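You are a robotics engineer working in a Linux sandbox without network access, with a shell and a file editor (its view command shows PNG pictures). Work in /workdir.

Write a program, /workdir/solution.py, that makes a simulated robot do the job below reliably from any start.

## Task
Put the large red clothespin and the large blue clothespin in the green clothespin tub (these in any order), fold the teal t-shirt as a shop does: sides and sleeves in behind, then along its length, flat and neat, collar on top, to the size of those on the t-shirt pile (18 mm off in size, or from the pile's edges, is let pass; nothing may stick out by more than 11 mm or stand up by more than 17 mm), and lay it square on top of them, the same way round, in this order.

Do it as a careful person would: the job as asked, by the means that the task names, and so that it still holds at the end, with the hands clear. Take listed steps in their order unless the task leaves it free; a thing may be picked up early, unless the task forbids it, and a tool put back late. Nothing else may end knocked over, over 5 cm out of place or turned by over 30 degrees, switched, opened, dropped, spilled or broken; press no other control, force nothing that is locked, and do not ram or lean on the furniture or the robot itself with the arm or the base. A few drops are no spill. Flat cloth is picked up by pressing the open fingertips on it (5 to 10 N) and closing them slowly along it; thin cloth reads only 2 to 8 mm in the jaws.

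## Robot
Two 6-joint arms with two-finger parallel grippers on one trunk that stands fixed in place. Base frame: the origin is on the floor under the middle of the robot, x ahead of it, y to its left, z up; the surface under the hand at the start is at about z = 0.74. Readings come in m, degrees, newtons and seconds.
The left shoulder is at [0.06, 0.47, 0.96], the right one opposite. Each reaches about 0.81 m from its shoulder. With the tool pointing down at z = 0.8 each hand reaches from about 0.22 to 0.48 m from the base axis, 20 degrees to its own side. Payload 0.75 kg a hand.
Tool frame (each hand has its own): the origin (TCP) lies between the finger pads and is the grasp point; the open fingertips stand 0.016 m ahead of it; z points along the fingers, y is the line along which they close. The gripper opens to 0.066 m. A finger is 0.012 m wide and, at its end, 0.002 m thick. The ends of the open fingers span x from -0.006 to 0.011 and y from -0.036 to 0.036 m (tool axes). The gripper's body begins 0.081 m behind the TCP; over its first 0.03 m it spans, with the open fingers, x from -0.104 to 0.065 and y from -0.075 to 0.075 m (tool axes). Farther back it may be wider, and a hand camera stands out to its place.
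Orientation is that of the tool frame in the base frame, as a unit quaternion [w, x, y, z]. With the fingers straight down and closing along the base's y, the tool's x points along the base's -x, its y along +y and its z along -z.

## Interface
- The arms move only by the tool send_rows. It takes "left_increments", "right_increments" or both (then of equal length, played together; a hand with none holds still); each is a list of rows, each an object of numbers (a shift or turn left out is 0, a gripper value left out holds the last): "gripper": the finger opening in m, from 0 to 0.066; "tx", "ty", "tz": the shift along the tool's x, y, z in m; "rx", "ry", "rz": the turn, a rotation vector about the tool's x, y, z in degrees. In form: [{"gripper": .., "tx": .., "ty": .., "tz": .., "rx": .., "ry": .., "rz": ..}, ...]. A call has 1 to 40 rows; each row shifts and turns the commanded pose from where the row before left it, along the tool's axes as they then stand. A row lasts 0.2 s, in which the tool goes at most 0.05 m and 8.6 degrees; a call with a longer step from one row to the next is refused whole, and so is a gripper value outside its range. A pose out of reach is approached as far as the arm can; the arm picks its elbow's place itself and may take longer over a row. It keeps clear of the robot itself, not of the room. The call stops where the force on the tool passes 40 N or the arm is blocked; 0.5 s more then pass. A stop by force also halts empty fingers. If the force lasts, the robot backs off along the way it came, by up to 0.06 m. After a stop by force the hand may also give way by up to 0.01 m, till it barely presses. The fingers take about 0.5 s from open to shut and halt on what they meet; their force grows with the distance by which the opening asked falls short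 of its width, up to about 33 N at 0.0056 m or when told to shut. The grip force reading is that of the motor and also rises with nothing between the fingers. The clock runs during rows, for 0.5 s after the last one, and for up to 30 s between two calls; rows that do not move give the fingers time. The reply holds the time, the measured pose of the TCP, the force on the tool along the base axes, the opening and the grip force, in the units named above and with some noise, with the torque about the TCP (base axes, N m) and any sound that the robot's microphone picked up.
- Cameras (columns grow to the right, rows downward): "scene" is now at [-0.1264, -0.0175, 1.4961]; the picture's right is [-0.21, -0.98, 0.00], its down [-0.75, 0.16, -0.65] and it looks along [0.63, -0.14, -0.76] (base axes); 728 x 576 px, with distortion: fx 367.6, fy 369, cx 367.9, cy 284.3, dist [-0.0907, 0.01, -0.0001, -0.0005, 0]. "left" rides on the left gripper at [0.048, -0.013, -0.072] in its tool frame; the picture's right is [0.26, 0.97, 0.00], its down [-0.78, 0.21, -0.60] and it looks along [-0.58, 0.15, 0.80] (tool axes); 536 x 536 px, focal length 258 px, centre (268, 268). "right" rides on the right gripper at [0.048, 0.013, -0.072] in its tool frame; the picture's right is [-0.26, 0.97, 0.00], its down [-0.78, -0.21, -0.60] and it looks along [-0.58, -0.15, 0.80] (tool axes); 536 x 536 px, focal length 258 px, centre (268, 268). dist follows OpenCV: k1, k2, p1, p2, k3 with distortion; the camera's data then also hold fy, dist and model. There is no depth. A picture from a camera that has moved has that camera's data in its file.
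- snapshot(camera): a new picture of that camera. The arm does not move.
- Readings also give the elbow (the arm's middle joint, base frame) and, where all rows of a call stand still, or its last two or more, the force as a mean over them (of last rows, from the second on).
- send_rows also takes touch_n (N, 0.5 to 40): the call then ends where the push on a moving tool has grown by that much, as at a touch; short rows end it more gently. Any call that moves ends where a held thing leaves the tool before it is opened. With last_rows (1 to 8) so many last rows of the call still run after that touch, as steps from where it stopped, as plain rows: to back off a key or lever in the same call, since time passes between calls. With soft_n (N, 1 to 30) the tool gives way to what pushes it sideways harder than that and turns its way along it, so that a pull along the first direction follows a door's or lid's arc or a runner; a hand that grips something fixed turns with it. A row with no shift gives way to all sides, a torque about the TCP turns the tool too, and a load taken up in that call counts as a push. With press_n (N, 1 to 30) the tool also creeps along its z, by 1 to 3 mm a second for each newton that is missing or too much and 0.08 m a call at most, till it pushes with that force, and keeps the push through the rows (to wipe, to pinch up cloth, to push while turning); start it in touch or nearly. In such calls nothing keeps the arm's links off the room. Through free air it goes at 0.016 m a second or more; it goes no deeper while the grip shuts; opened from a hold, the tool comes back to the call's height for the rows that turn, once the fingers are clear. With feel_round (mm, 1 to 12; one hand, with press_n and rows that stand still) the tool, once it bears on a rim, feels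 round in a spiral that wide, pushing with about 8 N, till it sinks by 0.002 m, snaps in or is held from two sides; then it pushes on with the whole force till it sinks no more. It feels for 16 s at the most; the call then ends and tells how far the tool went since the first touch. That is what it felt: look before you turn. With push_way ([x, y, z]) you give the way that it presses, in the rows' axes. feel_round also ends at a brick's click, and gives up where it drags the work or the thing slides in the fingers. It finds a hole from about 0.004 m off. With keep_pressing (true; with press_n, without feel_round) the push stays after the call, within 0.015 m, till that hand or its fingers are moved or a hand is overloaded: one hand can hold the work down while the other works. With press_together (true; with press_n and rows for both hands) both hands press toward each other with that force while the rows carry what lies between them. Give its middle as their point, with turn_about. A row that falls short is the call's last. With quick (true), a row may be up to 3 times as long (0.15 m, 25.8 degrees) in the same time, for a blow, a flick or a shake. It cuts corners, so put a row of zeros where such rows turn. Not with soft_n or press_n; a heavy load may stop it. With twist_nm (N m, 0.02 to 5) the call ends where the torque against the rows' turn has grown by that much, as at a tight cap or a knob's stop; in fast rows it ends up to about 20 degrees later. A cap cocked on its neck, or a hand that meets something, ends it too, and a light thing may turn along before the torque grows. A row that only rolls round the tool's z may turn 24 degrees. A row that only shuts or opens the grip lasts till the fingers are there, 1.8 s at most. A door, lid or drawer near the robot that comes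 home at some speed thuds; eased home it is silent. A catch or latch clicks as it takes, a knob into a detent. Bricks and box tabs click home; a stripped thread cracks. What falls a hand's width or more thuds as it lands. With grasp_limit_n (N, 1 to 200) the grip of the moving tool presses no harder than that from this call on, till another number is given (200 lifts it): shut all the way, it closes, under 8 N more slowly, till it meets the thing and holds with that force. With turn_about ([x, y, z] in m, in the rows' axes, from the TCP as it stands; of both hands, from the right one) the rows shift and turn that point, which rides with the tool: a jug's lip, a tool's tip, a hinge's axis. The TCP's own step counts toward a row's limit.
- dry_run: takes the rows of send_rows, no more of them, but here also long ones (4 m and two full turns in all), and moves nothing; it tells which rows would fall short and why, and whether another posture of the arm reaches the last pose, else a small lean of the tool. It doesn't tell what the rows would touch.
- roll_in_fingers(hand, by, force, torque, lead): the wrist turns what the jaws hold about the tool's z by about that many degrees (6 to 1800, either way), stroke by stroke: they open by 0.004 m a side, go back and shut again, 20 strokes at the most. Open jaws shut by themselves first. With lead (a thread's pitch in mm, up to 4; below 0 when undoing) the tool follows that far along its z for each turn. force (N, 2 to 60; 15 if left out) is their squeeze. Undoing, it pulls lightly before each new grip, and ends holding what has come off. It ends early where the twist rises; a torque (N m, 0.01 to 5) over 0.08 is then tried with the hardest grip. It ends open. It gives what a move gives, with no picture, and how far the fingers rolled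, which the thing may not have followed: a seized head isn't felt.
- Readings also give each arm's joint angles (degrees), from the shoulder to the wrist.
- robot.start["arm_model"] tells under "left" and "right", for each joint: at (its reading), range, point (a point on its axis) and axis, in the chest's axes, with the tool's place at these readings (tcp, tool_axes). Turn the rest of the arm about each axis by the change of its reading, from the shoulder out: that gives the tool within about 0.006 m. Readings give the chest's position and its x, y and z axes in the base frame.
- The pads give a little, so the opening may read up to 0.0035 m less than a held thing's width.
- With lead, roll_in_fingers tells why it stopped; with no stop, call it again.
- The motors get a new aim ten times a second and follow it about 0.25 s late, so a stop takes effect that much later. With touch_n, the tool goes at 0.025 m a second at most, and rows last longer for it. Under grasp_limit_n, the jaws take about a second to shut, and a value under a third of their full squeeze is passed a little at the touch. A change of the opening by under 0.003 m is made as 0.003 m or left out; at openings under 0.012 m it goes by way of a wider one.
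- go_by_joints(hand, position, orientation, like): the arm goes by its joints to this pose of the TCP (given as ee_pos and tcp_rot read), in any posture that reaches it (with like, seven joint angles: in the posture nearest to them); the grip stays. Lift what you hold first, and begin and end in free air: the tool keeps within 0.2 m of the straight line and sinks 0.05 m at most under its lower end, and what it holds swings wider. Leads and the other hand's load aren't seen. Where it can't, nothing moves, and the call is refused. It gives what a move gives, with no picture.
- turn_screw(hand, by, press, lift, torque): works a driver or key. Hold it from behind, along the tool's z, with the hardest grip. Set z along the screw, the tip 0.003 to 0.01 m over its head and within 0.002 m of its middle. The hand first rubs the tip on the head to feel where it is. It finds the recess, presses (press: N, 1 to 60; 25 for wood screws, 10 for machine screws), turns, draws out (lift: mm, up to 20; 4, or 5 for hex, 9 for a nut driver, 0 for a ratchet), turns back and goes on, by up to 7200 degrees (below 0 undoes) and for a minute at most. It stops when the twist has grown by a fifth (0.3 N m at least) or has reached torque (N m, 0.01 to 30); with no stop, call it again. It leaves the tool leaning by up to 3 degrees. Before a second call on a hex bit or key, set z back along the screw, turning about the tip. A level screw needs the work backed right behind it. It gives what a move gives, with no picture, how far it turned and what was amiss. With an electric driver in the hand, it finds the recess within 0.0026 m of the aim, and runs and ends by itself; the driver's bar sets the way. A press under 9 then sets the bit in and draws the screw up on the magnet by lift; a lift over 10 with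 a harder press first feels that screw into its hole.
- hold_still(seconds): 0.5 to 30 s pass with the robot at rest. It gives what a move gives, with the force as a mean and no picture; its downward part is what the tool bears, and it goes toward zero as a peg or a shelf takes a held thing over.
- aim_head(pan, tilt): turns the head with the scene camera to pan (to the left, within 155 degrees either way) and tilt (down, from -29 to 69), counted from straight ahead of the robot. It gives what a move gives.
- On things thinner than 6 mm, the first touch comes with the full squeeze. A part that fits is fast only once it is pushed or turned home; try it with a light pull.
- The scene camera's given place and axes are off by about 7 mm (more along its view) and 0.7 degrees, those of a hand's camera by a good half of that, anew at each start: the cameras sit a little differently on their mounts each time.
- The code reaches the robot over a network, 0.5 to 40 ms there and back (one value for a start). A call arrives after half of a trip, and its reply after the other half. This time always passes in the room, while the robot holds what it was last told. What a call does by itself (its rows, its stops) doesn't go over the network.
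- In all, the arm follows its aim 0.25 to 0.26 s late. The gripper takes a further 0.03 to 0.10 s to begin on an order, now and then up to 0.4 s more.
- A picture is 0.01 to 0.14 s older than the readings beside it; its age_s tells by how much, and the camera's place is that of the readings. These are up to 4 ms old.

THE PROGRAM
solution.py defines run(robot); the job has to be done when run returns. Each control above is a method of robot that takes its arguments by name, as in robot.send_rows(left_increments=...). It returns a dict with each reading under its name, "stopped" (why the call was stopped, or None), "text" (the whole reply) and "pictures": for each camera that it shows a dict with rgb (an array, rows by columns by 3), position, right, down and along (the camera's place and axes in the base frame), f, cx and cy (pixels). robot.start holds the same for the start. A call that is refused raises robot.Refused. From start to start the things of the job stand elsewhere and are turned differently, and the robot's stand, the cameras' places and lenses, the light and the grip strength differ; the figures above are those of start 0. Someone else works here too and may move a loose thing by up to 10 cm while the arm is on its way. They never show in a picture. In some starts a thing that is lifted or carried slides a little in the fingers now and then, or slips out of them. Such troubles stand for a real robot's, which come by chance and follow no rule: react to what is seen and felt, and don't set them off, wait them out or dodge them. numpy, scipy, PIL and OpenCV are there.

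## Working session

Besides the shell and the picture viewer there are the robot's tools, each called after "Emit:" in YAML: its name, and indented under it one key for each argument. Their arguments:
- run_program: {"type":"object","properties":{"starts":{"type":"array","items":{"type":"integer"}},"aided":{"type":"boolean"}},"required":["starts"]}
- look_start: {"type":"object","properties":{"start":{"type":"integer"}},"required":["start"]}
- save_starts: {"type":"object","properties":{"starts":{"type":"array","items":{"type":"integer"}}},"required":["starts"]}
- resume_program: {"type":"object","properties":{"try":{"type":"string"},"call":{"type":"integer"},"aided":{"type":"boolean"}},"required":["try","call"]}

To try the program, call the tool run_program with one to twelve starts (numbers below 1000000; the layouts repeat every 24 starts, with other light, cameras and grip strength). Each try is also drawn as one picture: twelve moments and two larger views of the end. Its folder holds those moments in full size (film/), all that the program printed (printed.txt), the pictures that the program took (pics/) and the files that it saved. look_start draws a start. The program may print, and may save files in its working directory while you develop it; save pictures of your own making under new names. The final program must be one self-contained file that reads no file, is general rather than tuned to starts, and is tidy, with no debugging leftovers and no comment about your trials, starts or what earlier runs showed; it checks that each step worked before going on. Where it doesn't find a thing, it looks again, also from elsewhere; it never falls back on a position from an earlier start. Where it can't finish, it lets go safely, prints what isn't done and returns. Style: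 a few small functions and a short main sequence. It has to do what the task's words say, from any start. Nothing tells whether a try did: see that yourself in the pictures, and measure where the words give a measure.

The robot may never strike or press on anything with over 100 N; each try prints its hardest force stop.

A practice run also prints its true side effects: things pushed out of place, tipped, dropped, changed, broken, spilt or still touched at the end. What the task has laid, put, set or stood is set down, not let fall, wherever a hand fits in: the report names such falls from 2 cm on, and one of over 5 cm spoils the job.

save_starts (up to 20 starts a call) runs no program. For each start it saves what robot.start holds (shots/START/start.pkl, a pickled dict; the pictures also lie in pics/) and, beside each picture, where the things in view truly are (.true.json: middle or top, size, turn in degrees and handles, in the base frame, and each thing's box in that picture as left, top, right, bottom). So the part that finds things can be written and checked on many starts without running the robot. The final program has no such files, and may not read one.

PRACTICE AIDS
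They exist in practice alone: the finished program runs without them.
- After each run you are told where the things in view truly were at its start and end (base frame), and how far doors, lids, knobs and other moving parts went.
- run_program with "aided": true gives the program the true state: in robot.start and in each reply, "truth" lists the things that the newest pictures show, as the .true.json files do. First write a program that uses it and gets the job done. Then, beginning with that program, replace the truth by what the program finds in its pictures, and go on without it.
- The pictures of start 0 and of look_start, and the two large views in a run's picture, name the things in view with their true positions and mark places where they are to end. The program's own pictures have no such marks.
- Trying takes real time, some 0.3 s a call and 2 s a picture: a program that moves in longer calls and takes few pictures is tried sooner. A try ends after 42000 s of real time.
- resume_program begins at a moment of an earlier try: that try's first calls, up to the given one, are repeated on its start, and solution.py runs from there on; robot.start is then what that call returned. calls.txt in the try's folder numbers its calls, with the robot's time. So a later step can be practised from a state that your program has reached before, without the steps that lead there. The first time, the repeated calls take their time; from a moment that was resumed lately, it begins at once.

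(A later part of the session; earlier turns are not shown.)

View /tmp/a.png

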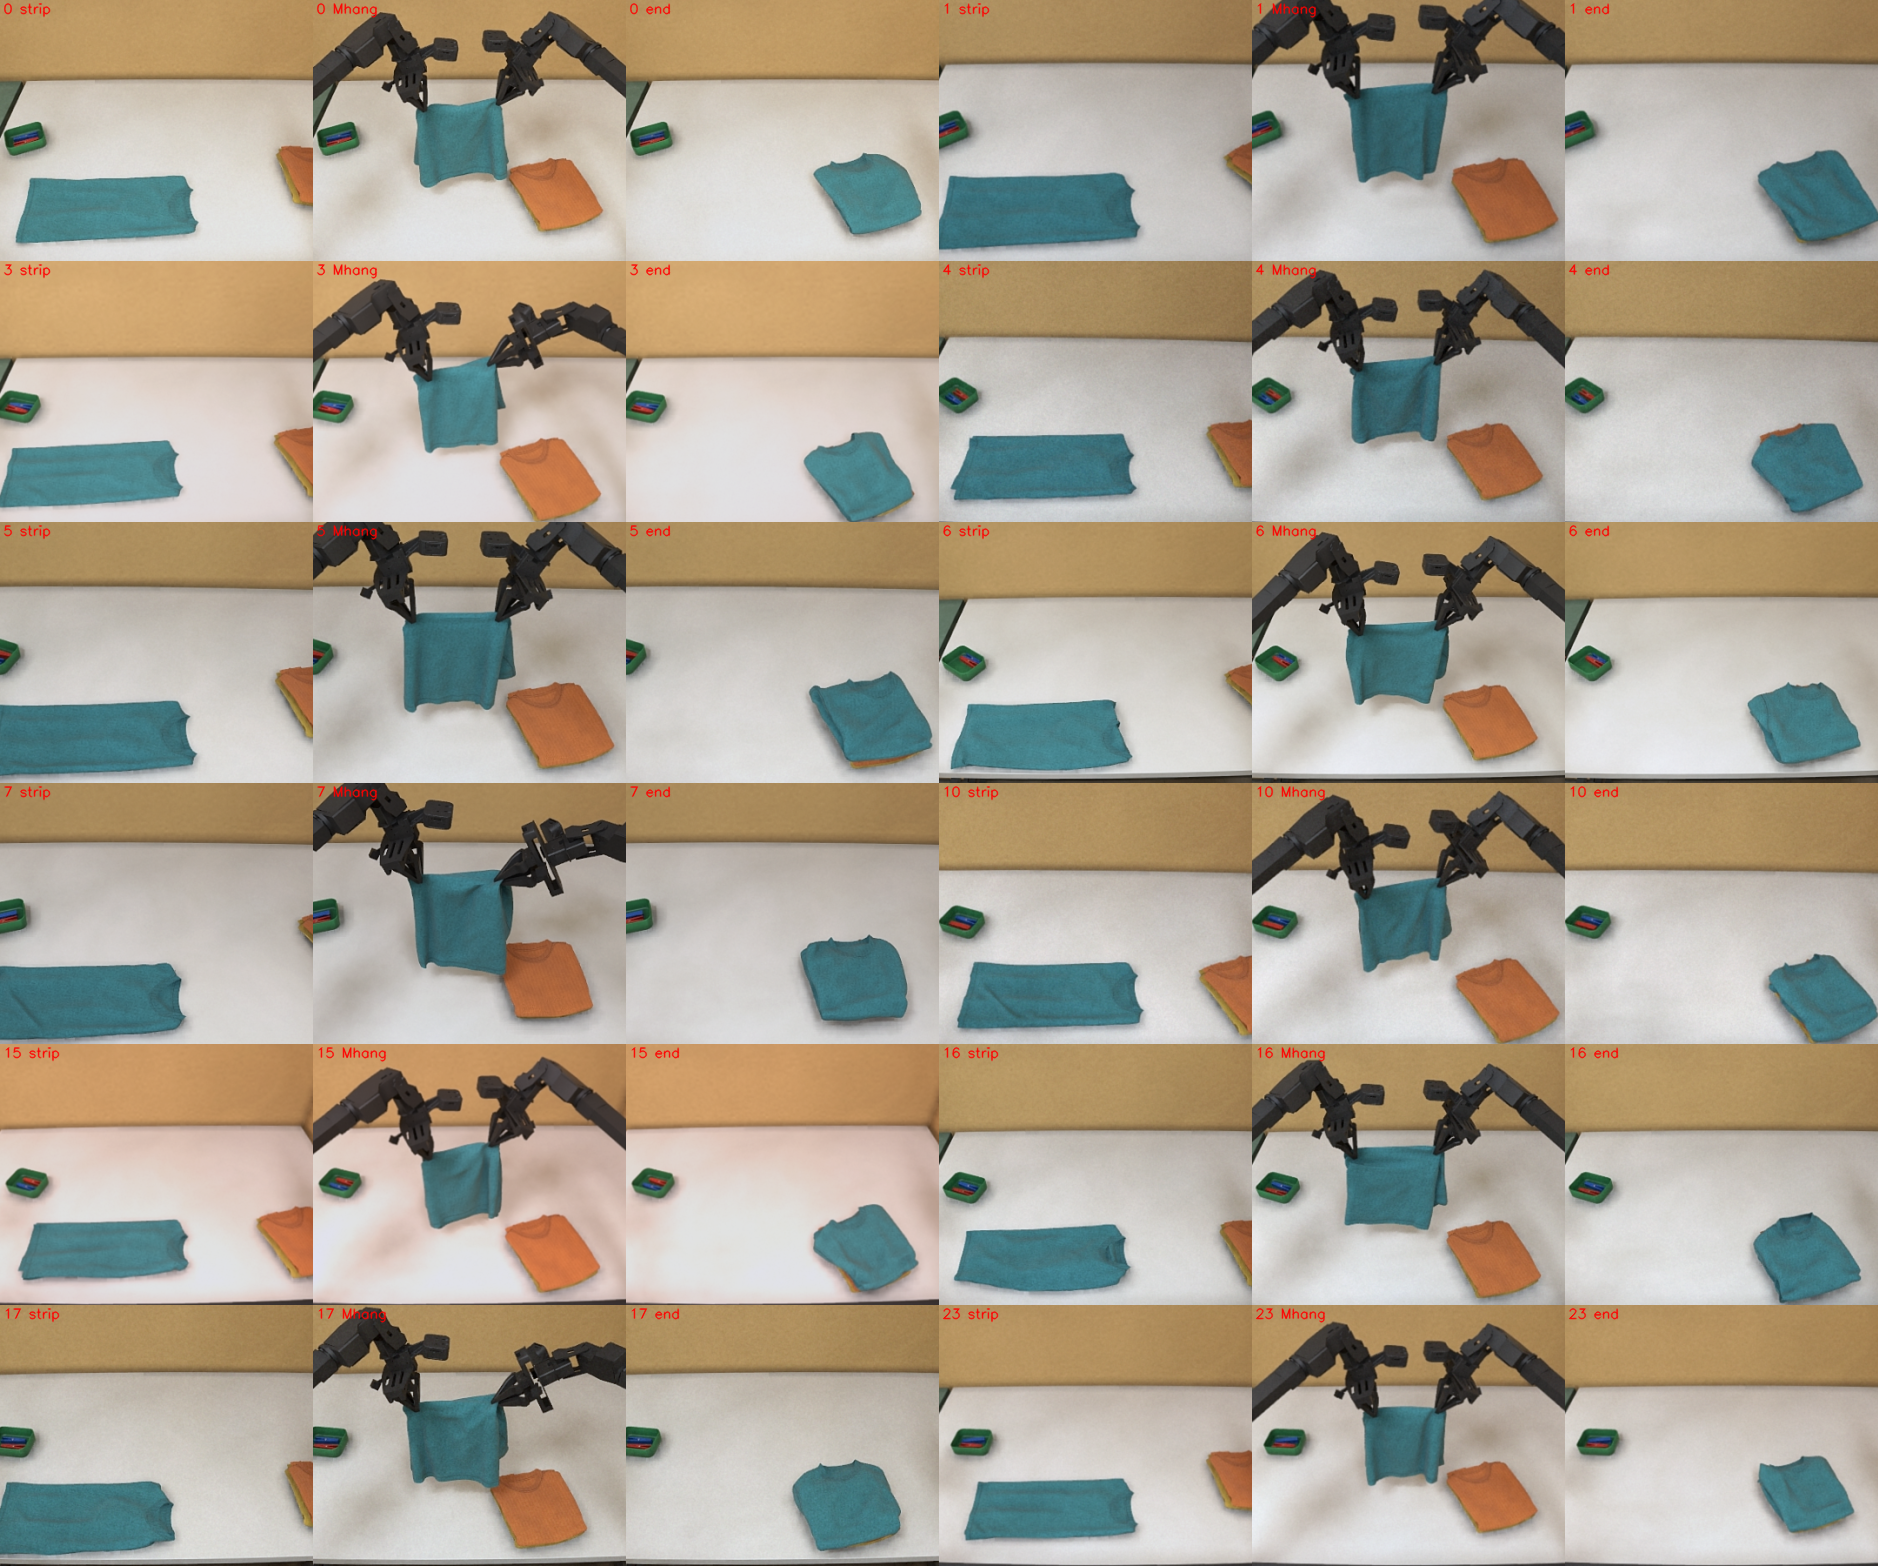

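```bash
cd /workdir; cat dev/lib4.py
```

```text
import time, json, re
import numpy as np, cv2
from scipy.spatial.transform import Rotation as Rot

TABLE = 0.74
HANDS = ('left', 'right')
SIDE = {'left': 1, 'right': -1}
OTHER = {'left': 'right', 'right': 'left'}
SHOULDER = {h: np.array([0.06, 0.47 * s, 0.96]) for h, s in SIDE.items()}
DOWN = Rot.from_matrix(np.diag([-1.0, 1.0, -1.0]))
UP = np.array([0.0, 0.0, 1.0])
COLOURS = {'red': (-15, 12, 0.3), 'orange': (14, 27, 0.42), 'green': (110, 155, 0.33), 'teal': (162, 203, 0.22), 'blue': (212, 240, 0.33)}
LAYOUT = {(0.553, 0.215): 0, (0.531, 0.215): 1, (0.615, 0.159): 2, (0.46, 0.087): 3, (0.554, 0.218): 4, (0.544, 0.256): 5, (0.586, 0.096): 6, (0.534, 0.153): 7, (0.541, 0.194): 8, (0.449, 0.037): 9, (0.465, 0.265): 10, (0.522, 0.044): 11, (0.604, 0.17): 12, (0.545, 0.276): 13, (0.592, 0.271): 14, (0.564, 0.336): 15, (0.532, 0.129): 16, (0.576, 0.312): 17, (0.461, 0.0): 18, (0.631, 0.127): 19, (0.571, 0.119): 20, (0.639, 0.137): 21, (0.577, 0.123): 22, (0.463, 0.253): 23}

def print(*a):
    with open('log.txt', 'a') as f: f.write(' '.join(str(np.round(x, 3)) if isinstance(x, (np.ndarray, float)) else str(x) for x in a) + '\n')

def unit(deg):
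    return np.array([np.cos(np.radians(deg)), np.sin(np.radians(deg)), 0.0])

def heading(v):
    return np.degrees(np.arctan2(v[1], v[0]))

def near_angle(a, ref, period=180.0):
    return ref + (a - ref + period / 2) % period - period / 2

def at(p, z):
    return np.array([p[0], p[1], z], float)

def radial(h, p):
    return heading(np.array(p[:2]) - SHOULDER[h][:2])

def rot(pose):
    return Rot.from_rotvec([pose[5], -pose[4], 0], degrees=True) * Rot.from_euler('z', pose[3], degrees=True) * DOWN

def pose_at(p, yaw, tilt=0.0, toward=None):
    return np.array([*p, yaw, *(tilt * unit(yaw if toward is None else toward))[:2]], float)

def strain(h, pose):
    w = pose[:3] - rot(pose).apply(UP * 0.2) - SHOULDER[h]
    far = np.linalg.norm(w)
    upper_arm = np.arcsin(w[2] / far) + np.arccos(min((far ** 2 + 0.0035) / (0.6116 * far), 1))
    return max(far - 0.588, (np.radians(11) - upper_arm) * 0.05)

def moved(h, pose, by=(0, 0, 0), toward=None):
    pose = shifted(pose, by)
    way = np.array([0, 0, 0, 0, *unit(radial(h, pose) if toward is None else toward)[:2]])
    while strain(h, pose) > max(0, strain(h, pose + way)):
        pose = pose + way
    return pose

def reach(h, p, yaw=None, least=0.0, toward=None):
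    toward = radial(h, p) if toward is None else toward
    return moved(h, pose_at(p, radial(h, p) if yaw is None else yaw, least, toward), toward=toward)

def shifted(pose, by):
    return pose + np.array([*by, 0, 0, 0])

def landed(pose, opening=0.0, z=TABLE):
    tips = rot(pose).apply([[x, y * opening / 2, 0.016] for x in (-0.006, 0.011) for y in (-1, 1)])
    return shifted(pose, UP * (z - tips[:, 2].min() - pose[2]))

class Arms:
    def __init__(s, robot):
        s.robot = robot; s.last = robot.start; s.t0 = time.time(); s.n = 0; s.truth = None; s.fix = np.zeros(3)
        s.cmd = {h: np.zeros(6) for h in HANDS}
        s.cmd = {h: s.pose(h) for h in HANDS}
        s.grip = {h: 0.066 for h in HANDS}
        s.white = {c: white_of(p['rgb']) for c, p in robot.start['pictures'].items()}
        s.mount = {'scene': np.zeros(3), **{h: mount_error(robot.start['pictures'][h], s.pose(h), s.width(h)) for h in HANDS}}
        print('mount', s.mount)
    def call(s, name, **kw):
        r = getattr(s.robot, name)(**kw); s.n += 1
        if 'left_ee_pos' in r: s.last = r
        for t in r.get('truth', []):
            if 'teal' in t['name']: s.truth = t
        if r.get('truth'): s.things = r['truth']
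        return r
    def pose(s, h):
        R = Rot.from_quat(np.roll(s.last[h + '_tcp_rot'], -1)); z = R.apply(UP)
        pose = pose_at(s.last[h + '_ee_pos'], 0, np.degrees(np.arccos(np.clip(-z[2], -1, 1))), heading(z))
        pose[3] = near_angle(-np.degrees((rot(pose).inv() * R).as_rotvec()[2]), s.cmd[h][3], 360)
        return pose
    def width(s, h):
        return s.last[h + '_grip_width']
    def play(s, *legs, **kw):
        hands = [h for h in HANDS if any(h in g or h + '_grip' in g for g in legs)] or HANDS
        rows, after = {h: [] for h in hands}, []
        for i, g in enumerate(legs):
            goal = {h: np.array([*g.get(h, []), *s.cmd[h][len(g.get(h, [])):]], float) for h in hands}
            n = g.get('rows', 1)
            for h in hands:
                turn = 4 * max((rot(a).inv() * rot(b)).magnitude() for a, b in zip(*(np.linspace(s.cmd[h], goal[h], 5)[k:k + 4] for k in (0, 1))))
                n = max(n, int(np.ceil(max(np.linalg.norm((goal[h] - s.cmd[h])[:3]) / g.get('step', 0.045), np.degrees(turn) / 8))))
            for h in hands:
                way = np.linspace(s.cmd[h], goal[h], n + 1)
                grips = np.linspace(s.grip[h], g.get(h + '_grip', s.grip[h]), n + 1)
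                for a, b, grip in zip(way, way[1:], grips[1:]):
                    back = rot(a).inv()
                    row = dict(zip(('tx', 'ty', 'tz', 'rx', 'ry', 'rz'), map(float, [*back.apply((b - a)[:3]), *(back * rot(b)).as_rotvec(degrees=True)])))
                    rows[h].append({**row, 'gripper': float(grip)} if grip != grips[0] else row)
                s.cmd[h], s.grip[h] = goal[h], grips[-1]
            after += [(i + 1, dict(s.cmd))] * n
        for k in range(0, len(after), 40):
            r = s.call('send_rows', **{h + '_increments': rows[h][k:k + 40] for h in hands}, **kw)
            s.report(hands)
            short = re.search(r'out of reach.*?row (\d+)', r['text'])
            if r['stopped'] or short:
                rest, s.cmd = after[k + int(short[1]) - 1] if short else (len(legs), s.cmd)
                for h in hands: s.cmd[h], s.grip[h] = s.pose(h), s.grip[h] if s.grip[h] == 0 and s.width(h) < 0.012 else min(s.width(h), 0.066)
                return not r['stopped'] and rest < len(legs) and s.play(*legs[rest:], **kw)
        return True
    def report(s, hs):
        for h in hs:
            p = s.pose(h)
            print(f"#{s.n} t={s.last['t']} r={time.time()-s.t0:.0f} {h[0]} {np.round(p[:3],3)} {np.round(p[3:]).astype(int)} err={np.round((p-s.cmd[h])[:3]*1000).astype(int)} F={s.last[h+'_wrist_force']} w={s.width(h)}")
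        x = ' | '.join(l for l in s.last['text'].split('\n') if not l.startswith(('left_', 'right_', 'chest', 'head', 'stops so far', 'left joints', 'right joints', 't:')))
        if x: print('   !!', x[:150])
    def snap(s, cam='scene', tag=None):
        pic = s.call('snapshot', camera=cam)['pictures'][cam]
        pic = {**pic, 'white': s.white[cam], 'position': np.array(pic['position']) + (s.fix if cam == 'scene' else s.mount[cam] @ [pic['right'], pic['down'], pic['along']])}
        t = s.truth
        print(f"#{s.n} snap {cam} {tag}", *([f"own={t['own_corners']} neck={t['neck']} open={t['lies_open']} top={t['top_z']}", t.get('corners') if tag and tag.startswith(('end', 'pack')) else ''] if t and cam == 'scene' else []))
        if tag: np.savez_compressed(f'tag_{tag}.npz', white=s.white[cam], **{k: np.array(v) for k, v in pic.items() if k in ('rgb', 'position', 'right', 'down', 'along', 'f', 'fy', 'cx', 'cy', 'dist')})
        return pic

def white_of(rgb):
    least = rgb.min(2)
    return np.median(rgb[least >= np.percentile(least, 95)], axis=0).astype(np.float32)

def project(pic, points):
    d = np.asarray(points, float) - pic['position']
    depth = np.maximum(d @ pic['along'], 1e-3)
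    x, y = d @ pic['right'] / depth, d @ pic['down'] / depth
    k1, k2, p1, p2, k3 = pic.get('dist', np.zeros(5))
    r2 = np.minimum(x * x + y * y, 4.0)
    gain = 1 + r2 * (k1 + r2 * (k2 + r2 * k3))
    return np.stack([pic['cx'] + pic['f'] * (x * gain + 2 * p1 * x * y + p2 * (r2 + 2 * x * x)),
                     pic['cy'] + pic.get('fy', pic['f']) * (y * gain + 2 * p2 * x * y + p1 * (r2 + 2 * y * y))], -1)

RES = 0.002
GRID = np.stack(np.meshgrid(np.arange(0.1, 1.0, RES), np.arange(-1.0, 0.75, RES), indexing='ij'), -1)

def top_view(pic, z):
    uv = project(pic, np.dstack([GRID, np.full(GRID.shape[:2], z)])).astype(np.float32)
    return cv2.remap(pic['rgb'].astype(np.float32) / pic['white'], uv[..., 0], uv[..., 1], cv2.INTER_LINEAR)

def colour_mask(view, colour):
    low, high, least = COLOURS[colour]
    hue, sat, val = cv2.split(cv2.cvtColor(cv2.GaussianBlur(view, (0, 0), 0.8), cv2.COLOR_RGB2HSV))
    return (((hue - low) % 360 < high - low) & (sat > least) & (val > 0.08)).astype(np.uint8)

def largest(mask):
    n, labels, stats, _ = cv2.connectedComponentsWithStats(mask)
    return (labels == 1 + np.argmax(stats[1:, 4])).astype(np.uint8) if n > 1 else mask

def outline(mask):
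    c = max(cv2.findContours(mask, cv2.RETR_EXTERNAL, cv2.CHAIN_APPROX_NONE)[0], key=len)[:, 0]
    return np.c_[GRID[c[:, 1], c[:, 0]], np.zeros(len(c))]

def cloth(pic, z=TABLE + 0.004):
    return outline(largest(colour_mask(top_view(pic, z), 'teal')))

def table_front(pic):
    view = top_view(pic, TABLE)
    white = (view.min(2) > 0.6) & (view.min(2) > 0.8 * view.max(2))
    return GRID[np.argmax(white[:, abs(GRID[0, :, 1] + 0.1) < 0.4].mean(1) > 0.3), 0, 0]

def tip(C, way, depth=0.01):
    d = C @ way
    return C[d > d.max() - depth].mean(0)

def strip_frame(C, ang=0.0, lo=0.04, hi=0.19):
    for _ in range(4):
        U, V = C @ unit(ang), C @ unit(ang + 90)
        u0 = np.percentile(U, 6)
        band = (U > u0 + lo) & (U < u0 + hi)
        mid = (V[band].max() + V[band].min()) / 2
        sides = [band & (s * (V - mid) > 0) for s in (1, -1)]
        turn = np.degrees(np.mean([np.polyfit(U[k], V[k], 1)[0] for k in sides]))
        ang += turn
    a, b = (np.median(V[k]) for k in sides)
    return unit(ang) * u0 + unit(ang + 90) * (a + b) / 2, ang, (a - b) / 2, U.max() - u0

def pile_of(pic):
    C = outline(largest(colour_mask(top_view(pic, TABLE + 0.04), 'orange') * (GRID[..., 1] < 0.05) * (GRID[..., 0] < 0.85)).astype(np.uint8))
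    c, size, ang = cv2.minAreaRect(C[:, :2].astype(np.float32))
    yaw = near_angle(ang, 0, 90)
    return at(c, 0), yaw, np.ptp(C @ unit(yaw)), np.ptp(C @ unit(yaw + 90))

def park(A, hands=HANDS):
    A.play({h: moved(h, A.cmd[h], UP * 0.07) for h in hands}, {h: pose_at([0.33, 0.50 * SIDE[h], 1.0], 0) for h in hands})

def mount_error(pic, pose, opening):
    rgb = cv2.GaussianBlur(pic['rgb'].astype(np.float32), (0, 0), 1.0) / white_of(pic['rgb'])
    dark = cv2.morphologyEx(((rgb.max(2) < 0.36) & (np.ptp(rgb, axis=2) < 0.06)).astype(np.uint8), cv2.MORPH_OPEN, np.ones((3, 3)))
    labels = cv2.connectedComponents(dark)[1]
    v, u = np.nonzero(np.isin(labels, labels[400][labels[400] > 0]))
    terms, shifts = [], []
    for side in (-1, 1):
        end = pose[:3] + rot(pose).apply([0.0066, side * (opening / 2 + 0.0011), 0.016])
        q = project(pic, end)
        score = np.where(np.hypot(u - q[0], v - q[1]) < 35, -v - side * 0.6 * u, -1e4)
        apex = score > score.max() - 1.5
        terms += [[-pic['f'], 0, q[0] - pic['cx']], [0, -pic['f'], q[1] - pic['cy']]]
        shifts += list((np.array([u[apex].mean(), v[apex].mean()]) - q) * ((end - pic['position']) @ pic['along']))
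    error, misfit = np.linalg.lstsq(terms, shifts, rcond=None)[:2]
    return error if misfit[0] < 0.16 else np.zeros(3)

def patch(pic, centre, half, colour):
    steps = np.arange(-half, half + 1) * 0.001
    uv = project(pic, centre + np.stack(np.meshgrid(steps, steps, [0], indexing='ij'), -1)[:, :, 0]).astype(np.float32)
    view = cv2.remap(pic['rgb'].astype(np.float32) / pic['white'], uv[..., 0], uv[..., 1], cv2.INTER_LINEAR)
    on = colour_mask(view, colour).astype(np.float32)
    return on - (1 - on) * (view.max(2) > 0.3)

def offset(scene, near, point, colour):
    wide, close = patch(scene, point, 65, colour), patch(near, point, 40, colour)
    steps = np.arange(-40, 41)
    weight = np.exp(-(steps[:, None] ** 2 + steps ** 2) / 1250).astype(np.float32)
    score = cv2.matchTemplate(cv2.GaussianBlur(wide, (0, 0), 2), close * weight, cv2.TM_CCORR) / ((abs(close) * weight).sum() + 1)
    steps = steps[15:-15]
    i, j = np.unravel_index((score - 1e-4 * (steps[:, None] ** 2 + steps ** 2)).argmax(), score.shape)
    print('offset', -steps[i], -steps[j], float(score[i, j]))
    return -np.array([steps[i], steps[j], 0]) * 0.001 * (score[i, j] > 0.7)

def tips_at(pose, p):
    return shifted(pose, at(p, 0) - at(pose[:3] + rot(pose).apply([0.002, 0, 0.016]), 0))

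def pinch(A, poses, opening=0.04, press=0.010, z=TABLE, over=0.07, tag=None, scene=None, thick=0.005, ends=None):
    shut = {h: landed(tips_at(p, p), 0, z) for h, p in poses.items()}
    shut = {h: tips_at(moved(h, p, -UP * 0.005), poses[h]) for h, p in shut.items()}
    low = {h: landed(p, opening, z) for h, p in shut.items()}
    sweep = {h: tips_at(ends[h], ends[h]) - shut[h] if ends else np.zeros(6) for h in low}
    A.play({**{h: moved(h, p, UP * over) for h, p in low.items()}, **{h + '_grip': opening for h in low}}, {h: moved(h, p, UP * (0.015 + thick)) for h, p in low.items()})
    A.off = {h: np.zeros(3) if scene is None else offset(scene, A.snap(h, tag and tag + 'pre' + h[0]), at(poses[h], z + thick), 'teal') for h in low}
    aim = {h: shifted(p, at((A.cmd[h] - A.pose(h))[:3] * 0.6 + A.off[h], 0)) for h, p in low.items()}
    down = lambda w, depth: {**{h: landed(p + sweep[h] * (1 - w / opening), w, z - depth) for h, p in aim.items()}, **{h + '_grip': w for h in aim}}
    A.play(down(opening, -0.008 - thick), {**down(opening, press - 0.003), 'step': 0.015}, *[{**down(w, press + 0.003), 'rows': 3} for w in ([opening / 2 + 0.007, 0.014] if ends else [0.014])], down(0.0, press))
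    if tag: [A.snap(h, tag + h[0]) for h in low]
    print('pinched', tag, [A.width(h) for h in low])
    return all(0.0008 < A.width(h) < 0.025 for h in low)

def both(x, half, z, least=0, y=0.0, yaw=None):
    return {h: reach(h, [x, y + s * half, z], yaw, least) for h, s in SIDE.items()}

def toward(p, q, d):
    v = at(q, 0) - at(p, 0)
    return np.array(p, float) + v / np.linalg.norm(v) * d

def clear_table(A, T):
    tub, tyaw = np.array(T['peg tub']['top']), T['peg tub']['yaw']
    h = 'left'
    up = lambda d: moved(h, A.cmd[h], UP * d)
    for k, name in enumerate(['large red clothespin', 'large blue clothespin']):
        p = at(T[name]['centre'], 0.757)
        P = reach(h, p, near_angle(T[name]['yaw'], radial(h, p)))
        A.play(dict(left=moved(h, P, UP * 0.1), left_grip=0.05), dict(left=moved(h, P, UP * 0.03)), dict(left=P, step=0.015), dict(left_grip=0.0))
        yaw = near_angle(tyaw, radial(h, tub))
        Q = reach(h, at(tub + unit(yaw + 90) * (0.016 if k else -0.016), 0.763), yaw)
        A.play(dict(left=up(0.08)), dict(left=moved(h, Q, UP * 0.08)), dict(left=Q, step=0.02), dict(left_grip=0.028), dict(left=moved(h, Q, UP * 0.08)))
    Q = reach(h, at(tub + unit(yaw + 90) * 0.048, 0.777), yaw)
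    A.play(dict(left=moved(h, Q, UP * 0.07), left_grip=0.035), dict(left=Q, step=0.02), dict(left_grip=0.0))
    Q2 = moved(h, Q, at([0.66, 0.43] - tub[:2], 0))
    A.play(dict(left=up(0.013)), dict(left=moved(h, Q2, UP * 0.013), step=0.03), dict(left=Q2), dict(left_grip=0.035), dict(left=moved(h, Q2, UP * 0.08)))

def let_go(A, opening=0.03):
    A.play({**{h + '_grip': opening for h in HANDS}, **{h: shifted(A.cmd[h], UP * 0.003) for h in HANDS}, 'rows': 2})
    park(A)

def open_by_sleeves(A, bite=0.04):
    A.snap(tag='heap')
    a, b, s = 'left', 'right', -1
    p = toward(at(A.truth['own_corners'][2], 0.76), A.truth['centre'], 0.010)
    pinch(A, {a: reach(a, p, least=10)}, bite)
    A.play({a: reach(a, [0.45, -0.05 * s, 1.0], least=30), b: pose_at([0.42, 0.30 * s, 0.96], -75 * s, 30)}, {a: reach(a, [0.42, -0.03 * s, 1.38], least=70), b: pose_at([0.45, 0.15 * s, 0.90], -90 * s, 80), b + '_grip': 0.066}, dict(rows=3))
    for k in range(3):
        A.snap(tag='hang'); A.snap(b, 'hangb')
        p = np.array(A.truth['own_corners'][3]) + [0, 0.012 * k, 0.008 * k]
        A.play({b: p + [0, 0.05 * s, -0.02]}, {b: p + [0, -0.008 * s, -0.02]}, {b: p + [0, -0.008 * s, 0.02], 'step': 0.02}, {b: p + [0, -0.008 * s, 0.023], b + '_grip': 0.0}, dict(rows=2))
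        if A.width(b) > 0.0008: break
        A.play({b: pose_at([0.45, 0.15 * s, 0.90], -90 * s, 80), b + '_grip': 0.066})
    d = np.linalg.norm((A.pose('left') - A.pose('right'))[:3]); print('d', d)
    v = np.array([0, 0.7 * s, -0.7]) * (d / 2 - 0.03); m = np.array([0.48, 0, 1.19])
    A.play({b: pose_at(m + v, -70 * s, 55), a: reach(a, m - v, least=60)}, both(0.68, d / 2, 1.17), dict(rows=1))
    A.snap(tag='stretch')
    A.play(both(0.58, d / 2, 1.03, 20), both(0.44, d / 2, 0.87), both(0.29, d / 2, 0.785))
    let_go(A, 0.04)
    return A.snap(tag='lay1')

def open_by_hem(A, bite=0.04, y=0.0, end=0.665):
    for k in range(2):
        hem = sorted(A.truth['own_corners'][:2], key=lambda p: -p[1])
        c = np.mean([np.mean(hem, 0), A.truth['neck']], 0)
        pts = {h: toward(at(p, 0.76), c, 0.012) for h, p in zip(HANDS, hem)}
        if pinch(A, {h: reach(h, p) for h, p in pts.items()}, bite): break
        let_go(A); A.snap()
    half = np.linalg.norm(pts['left'] - pts['right']) / 2
    print('half', half)
    A.play(both(0.47, half, 1.0, 20, y), both(0.32, half, 1.27, 35, y), both(0.20, half, 1.27, 35, y), dict(rows=2))
    A.play(both(0.28, half, 1.16, 25, y), both(end - 0.17, half, 0.91, 20, y), both(end - 0.04, half, 0.79, 20, y), both(end, half, 0.765, 20, y))
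    let_go(A)
    return A.snap(tag='flat')

W, L = 0.215, 0.244
GIVE = np.stack(np.meshgrid(np.arange(-30, 73, 3), np.arange(-39, 55, 3), np.arange(-20, 21, 5)), -1).reshape(-1, 3)

def square(h, p, yaw):
    way = near_angle(yaw, radial(h, p))
    return reach(h, p, yaw, toward=way if abs(way - radial(h, p)) < 50 else None)

def pair(mid, span, ang, z, yaws, least=0):
    return {h: reach(h, at(at(mid, 0) + unit(ang) * s * span / 2, z), yaws[h], least) for h, s in SIDE.items()}

def edge_line(C, ang, side, lo=0.04, hi=0.19):
    for _ in range(3):
        U, V = C @ unit(ang), C @ unit(ang + 90)
        u0 = np.percentile(U, 6)
        band = (U > u0 + lo) & (U < u0 + hi)
        k = band & (side * (V - (V[band].max() + V[band].min()) / 2) > 0)
        ang += np.degrees(np.polyfit(U[k], V[k], 1)[0])
    return unit(ang) * u0 + unit(ang + 90) * np.median((C @ unit(ang + 90))[k]), ang

def collar(C, o, u, v):
    V = (C - o) @ v; mid = V[(C @ u) > (C @ u).max() - 0.03]; mid = (mid.max() + mid.min()) / 2
    a, b = (tip(C[(s * (V - mid) > 0.02) & (s * (V - mid) < 0.09)], u, 0.003) for s in (1, -1))
    print('collar', a, b, float(np.linalg.norm(a - b)), float((a + b - 2 * o) @ v / 2))
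    return (a + b) / 2

def push_pile(A, c, yaw, goal, gyaw, tilt):
    turn = np.radians(gyaw - yaw); mean = (yaw + gyaw) / 2
    step = (goal - c) / np.sinc(turn / 2 / np.pi)
    du, dv = step @ unit(mean), step @ unit(mean + 90); s = np.sign(dv)
    if abs(dv) < 0.01: return
    e = np.clip((0.008 * turn - s * W / 2 * du) / dv, -0.06, 0.06); print('push', du, dv, turn, e)
    legs = []
    for t, back in [(0, 0.035)] + [(t, 0.004) for t in np.linspace(0, 1, 8)]:
        a = yaw + t * (gyaw - yaw); m = (yaw + a) / 2
        p = c + (unit(m) * du + unit(m + 90) * dv) * t * np.sinc(t * turn / 2 / np.pi) + unit(a) * e - unit(a + 90) * s * (W / 2 + back + 0.008)
        pose = moved('right', pose_at(at(p, 0.76), a + 90 * s, tilt, a + 90 * s), toward=a)
        opening = min(0.066, 0.007 / (1e-6 + abs(rot(pose).apply([0, 1, 0])[2])))
        legs.append(dict(right=landed(tips_at(pose, p), opening, TABLE + 0.002), right_grip=opening, step=0.02))
    out = shifted(legs[-1]['right'], -unit(gyaw + 90) * s * 0.025)
    A.play(dict(right=moved('right', legs[0]['right'], UP * 0.12), right_grip=legs[0]['right_grip']), *legs, dict(right=out), dict(right=moved('right', out, UP * 0.12)))

def see_pile(A, tag):
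    A.play(dict(right=reach('right', [0.60, -0.60, 1.12], 0)))
    pic = A.snap(tag=tag); c, yaw, a, b = pile_of(pic); print('pile', c, yaw, a, b)
    return c, yaw, pic

def ends(C, o, u, v, across):
    d = abs((C - o) @ v - across); k = d < d.min() + 0.006
    return ((C[k] - o) @ u).min(), ((C[k] - o) @ u).max()

def turn_across(A, pic, near, y0):
    C = cloth(pic); o, ang, half, length = strip_frame(C, 180); print('frame', o, ang, half, length)
    u, v = unit(ang), -unit(ang + 90)
    lo, hi = ends(C, o, u, v, 0.15)
    pts = {'left': o + v * (half - 0.016) + u * (lo + 0.016), 'right': o + v * 0.145 + u * min(hi - 0.012, o[0] - near - 0.005)}
    while np.linalg.norm((pts['left'] - SHOULDER['left'])[:2]) > 0.68: pts['left'] += u * 0.003
    P = {h: reach(h, at(p, 0.76)) for h, p in pts.items()}
    for k in range(2):
        if pinch(A, P, 0.04, scene=pic): break
    span = np.linalg.norm(pts['left'] - pts['right']); a0 = ang - 180
    yaws = lambda a: {h: P[h][3] + (a - a0) * 0.5 for h in HANDS}
    m = (pts['left'] + pts['right']) / 2; y0 -= span / 2
    A.play(pair(m, span, a0 + 10, 0.90, yaws(a0 + 10)), pair([0.48, 0.06], span, 50, 1.15, yaws(50), 20), pair([0.68, y0], span, 92, 1.20, yaws(90), 20), dict(rows=2),
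           *[{**pair([near + x, y0], span, 92, z, yaws(90)), 'step': 0.04} for x, z in ((0.36, 1.10), (0.18, 0.91), (0.04, 0.79), (0, 0.768))])
    let_go(A)
    return A.snap(tag='R')

def pose_of(tips, R, yaw):
    z = R.apply(UP)
    pose = pose_at(tips - R.apply([0.002, 0, 0.016]), 0, np.degrees(np.arccos(np.clip(-z[2], -1, 1))), heading(z))
    pose[3] = near_angle(-np.degrees((rot(pose).inv() * R).as_rotvec()[2]), yaw, 360)
    return pose

def tips(pose):
    return pose[:3] + rot(pose).apply([0.002, 0, 0.016])

def wrist(h, p, R):
    w = p - R.apply(UP * 0.216) - SHOULDER[h]; far = np.linalg.norm(w, axis=1)
    rise = np.arcsin(w[:, 2] / far); way = np.arctan2(w[:, 1], w[:, 0])
    slope = rise - np.arccos(np.minimum((far ** 2 - 0.0035) / (0.6 * far), 1))
    forearm = Rot.from_euler('ZY', np.c_[way, -np.pi / 2 - slope]) * DOWN
    return (far, np.degrees(way), *(forearm.inv() * R).as_euler('ZYZ', degrees=True).T)

def hover(A, pic, poses, pts, opening, tag, thick=0.008):
    A.play({**{h: moved(h, p, UP * 0.08) for h, p in poses.items()}, **{h + '_grip': opening for h in poses}}, {h: shifted(p, UP * 0.028) for h, p in poses.items()})
    for h in poses: A.off[h] = offset(pic, A.snap(h, tag + 'pre' + h[0]), at(pts[h], TABLE + thick), 'teal')
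    return {h: at((A.cmd[h] - A.pose(h))[:3] * 0.6 + A.off[h], 0) for h in poses}

def holding(h, p, ang, yaw, out=0, pitch=0, cost=(1, 1, 2)):
    tries = GIVE[np.argsort(np.linalg.norm(GIVE * cost, axis=1))] + [out, pitch, ang]
    for some in np.split(tries, [30, 600]):
        R = Rot.from_euler('xyz', some * [-SIDE[h], -1, 1], degrees=True) * Rot.from_euler('z', yaw, degrees=True) * DOWN
        far, arm, q4, q5, q6 = wrist(h, p, R)
        for i in np.flatnonzero((far < 0.588) & (R.apply(UP)[:, 2] < -0.1) & (abs(q4) < 105) & ((q5 * np.cos(np.radians(q4)) > 12) | (q5 > 42)) & (abs(near_angle(-q6, ang + yaw - arm, 360)) < 166)):
            pose = pose_of(p, R[i], ang + yaw)
            if strain(h, pose) <= 0: return pose
    return reach(h, p, ang + yaw)
```

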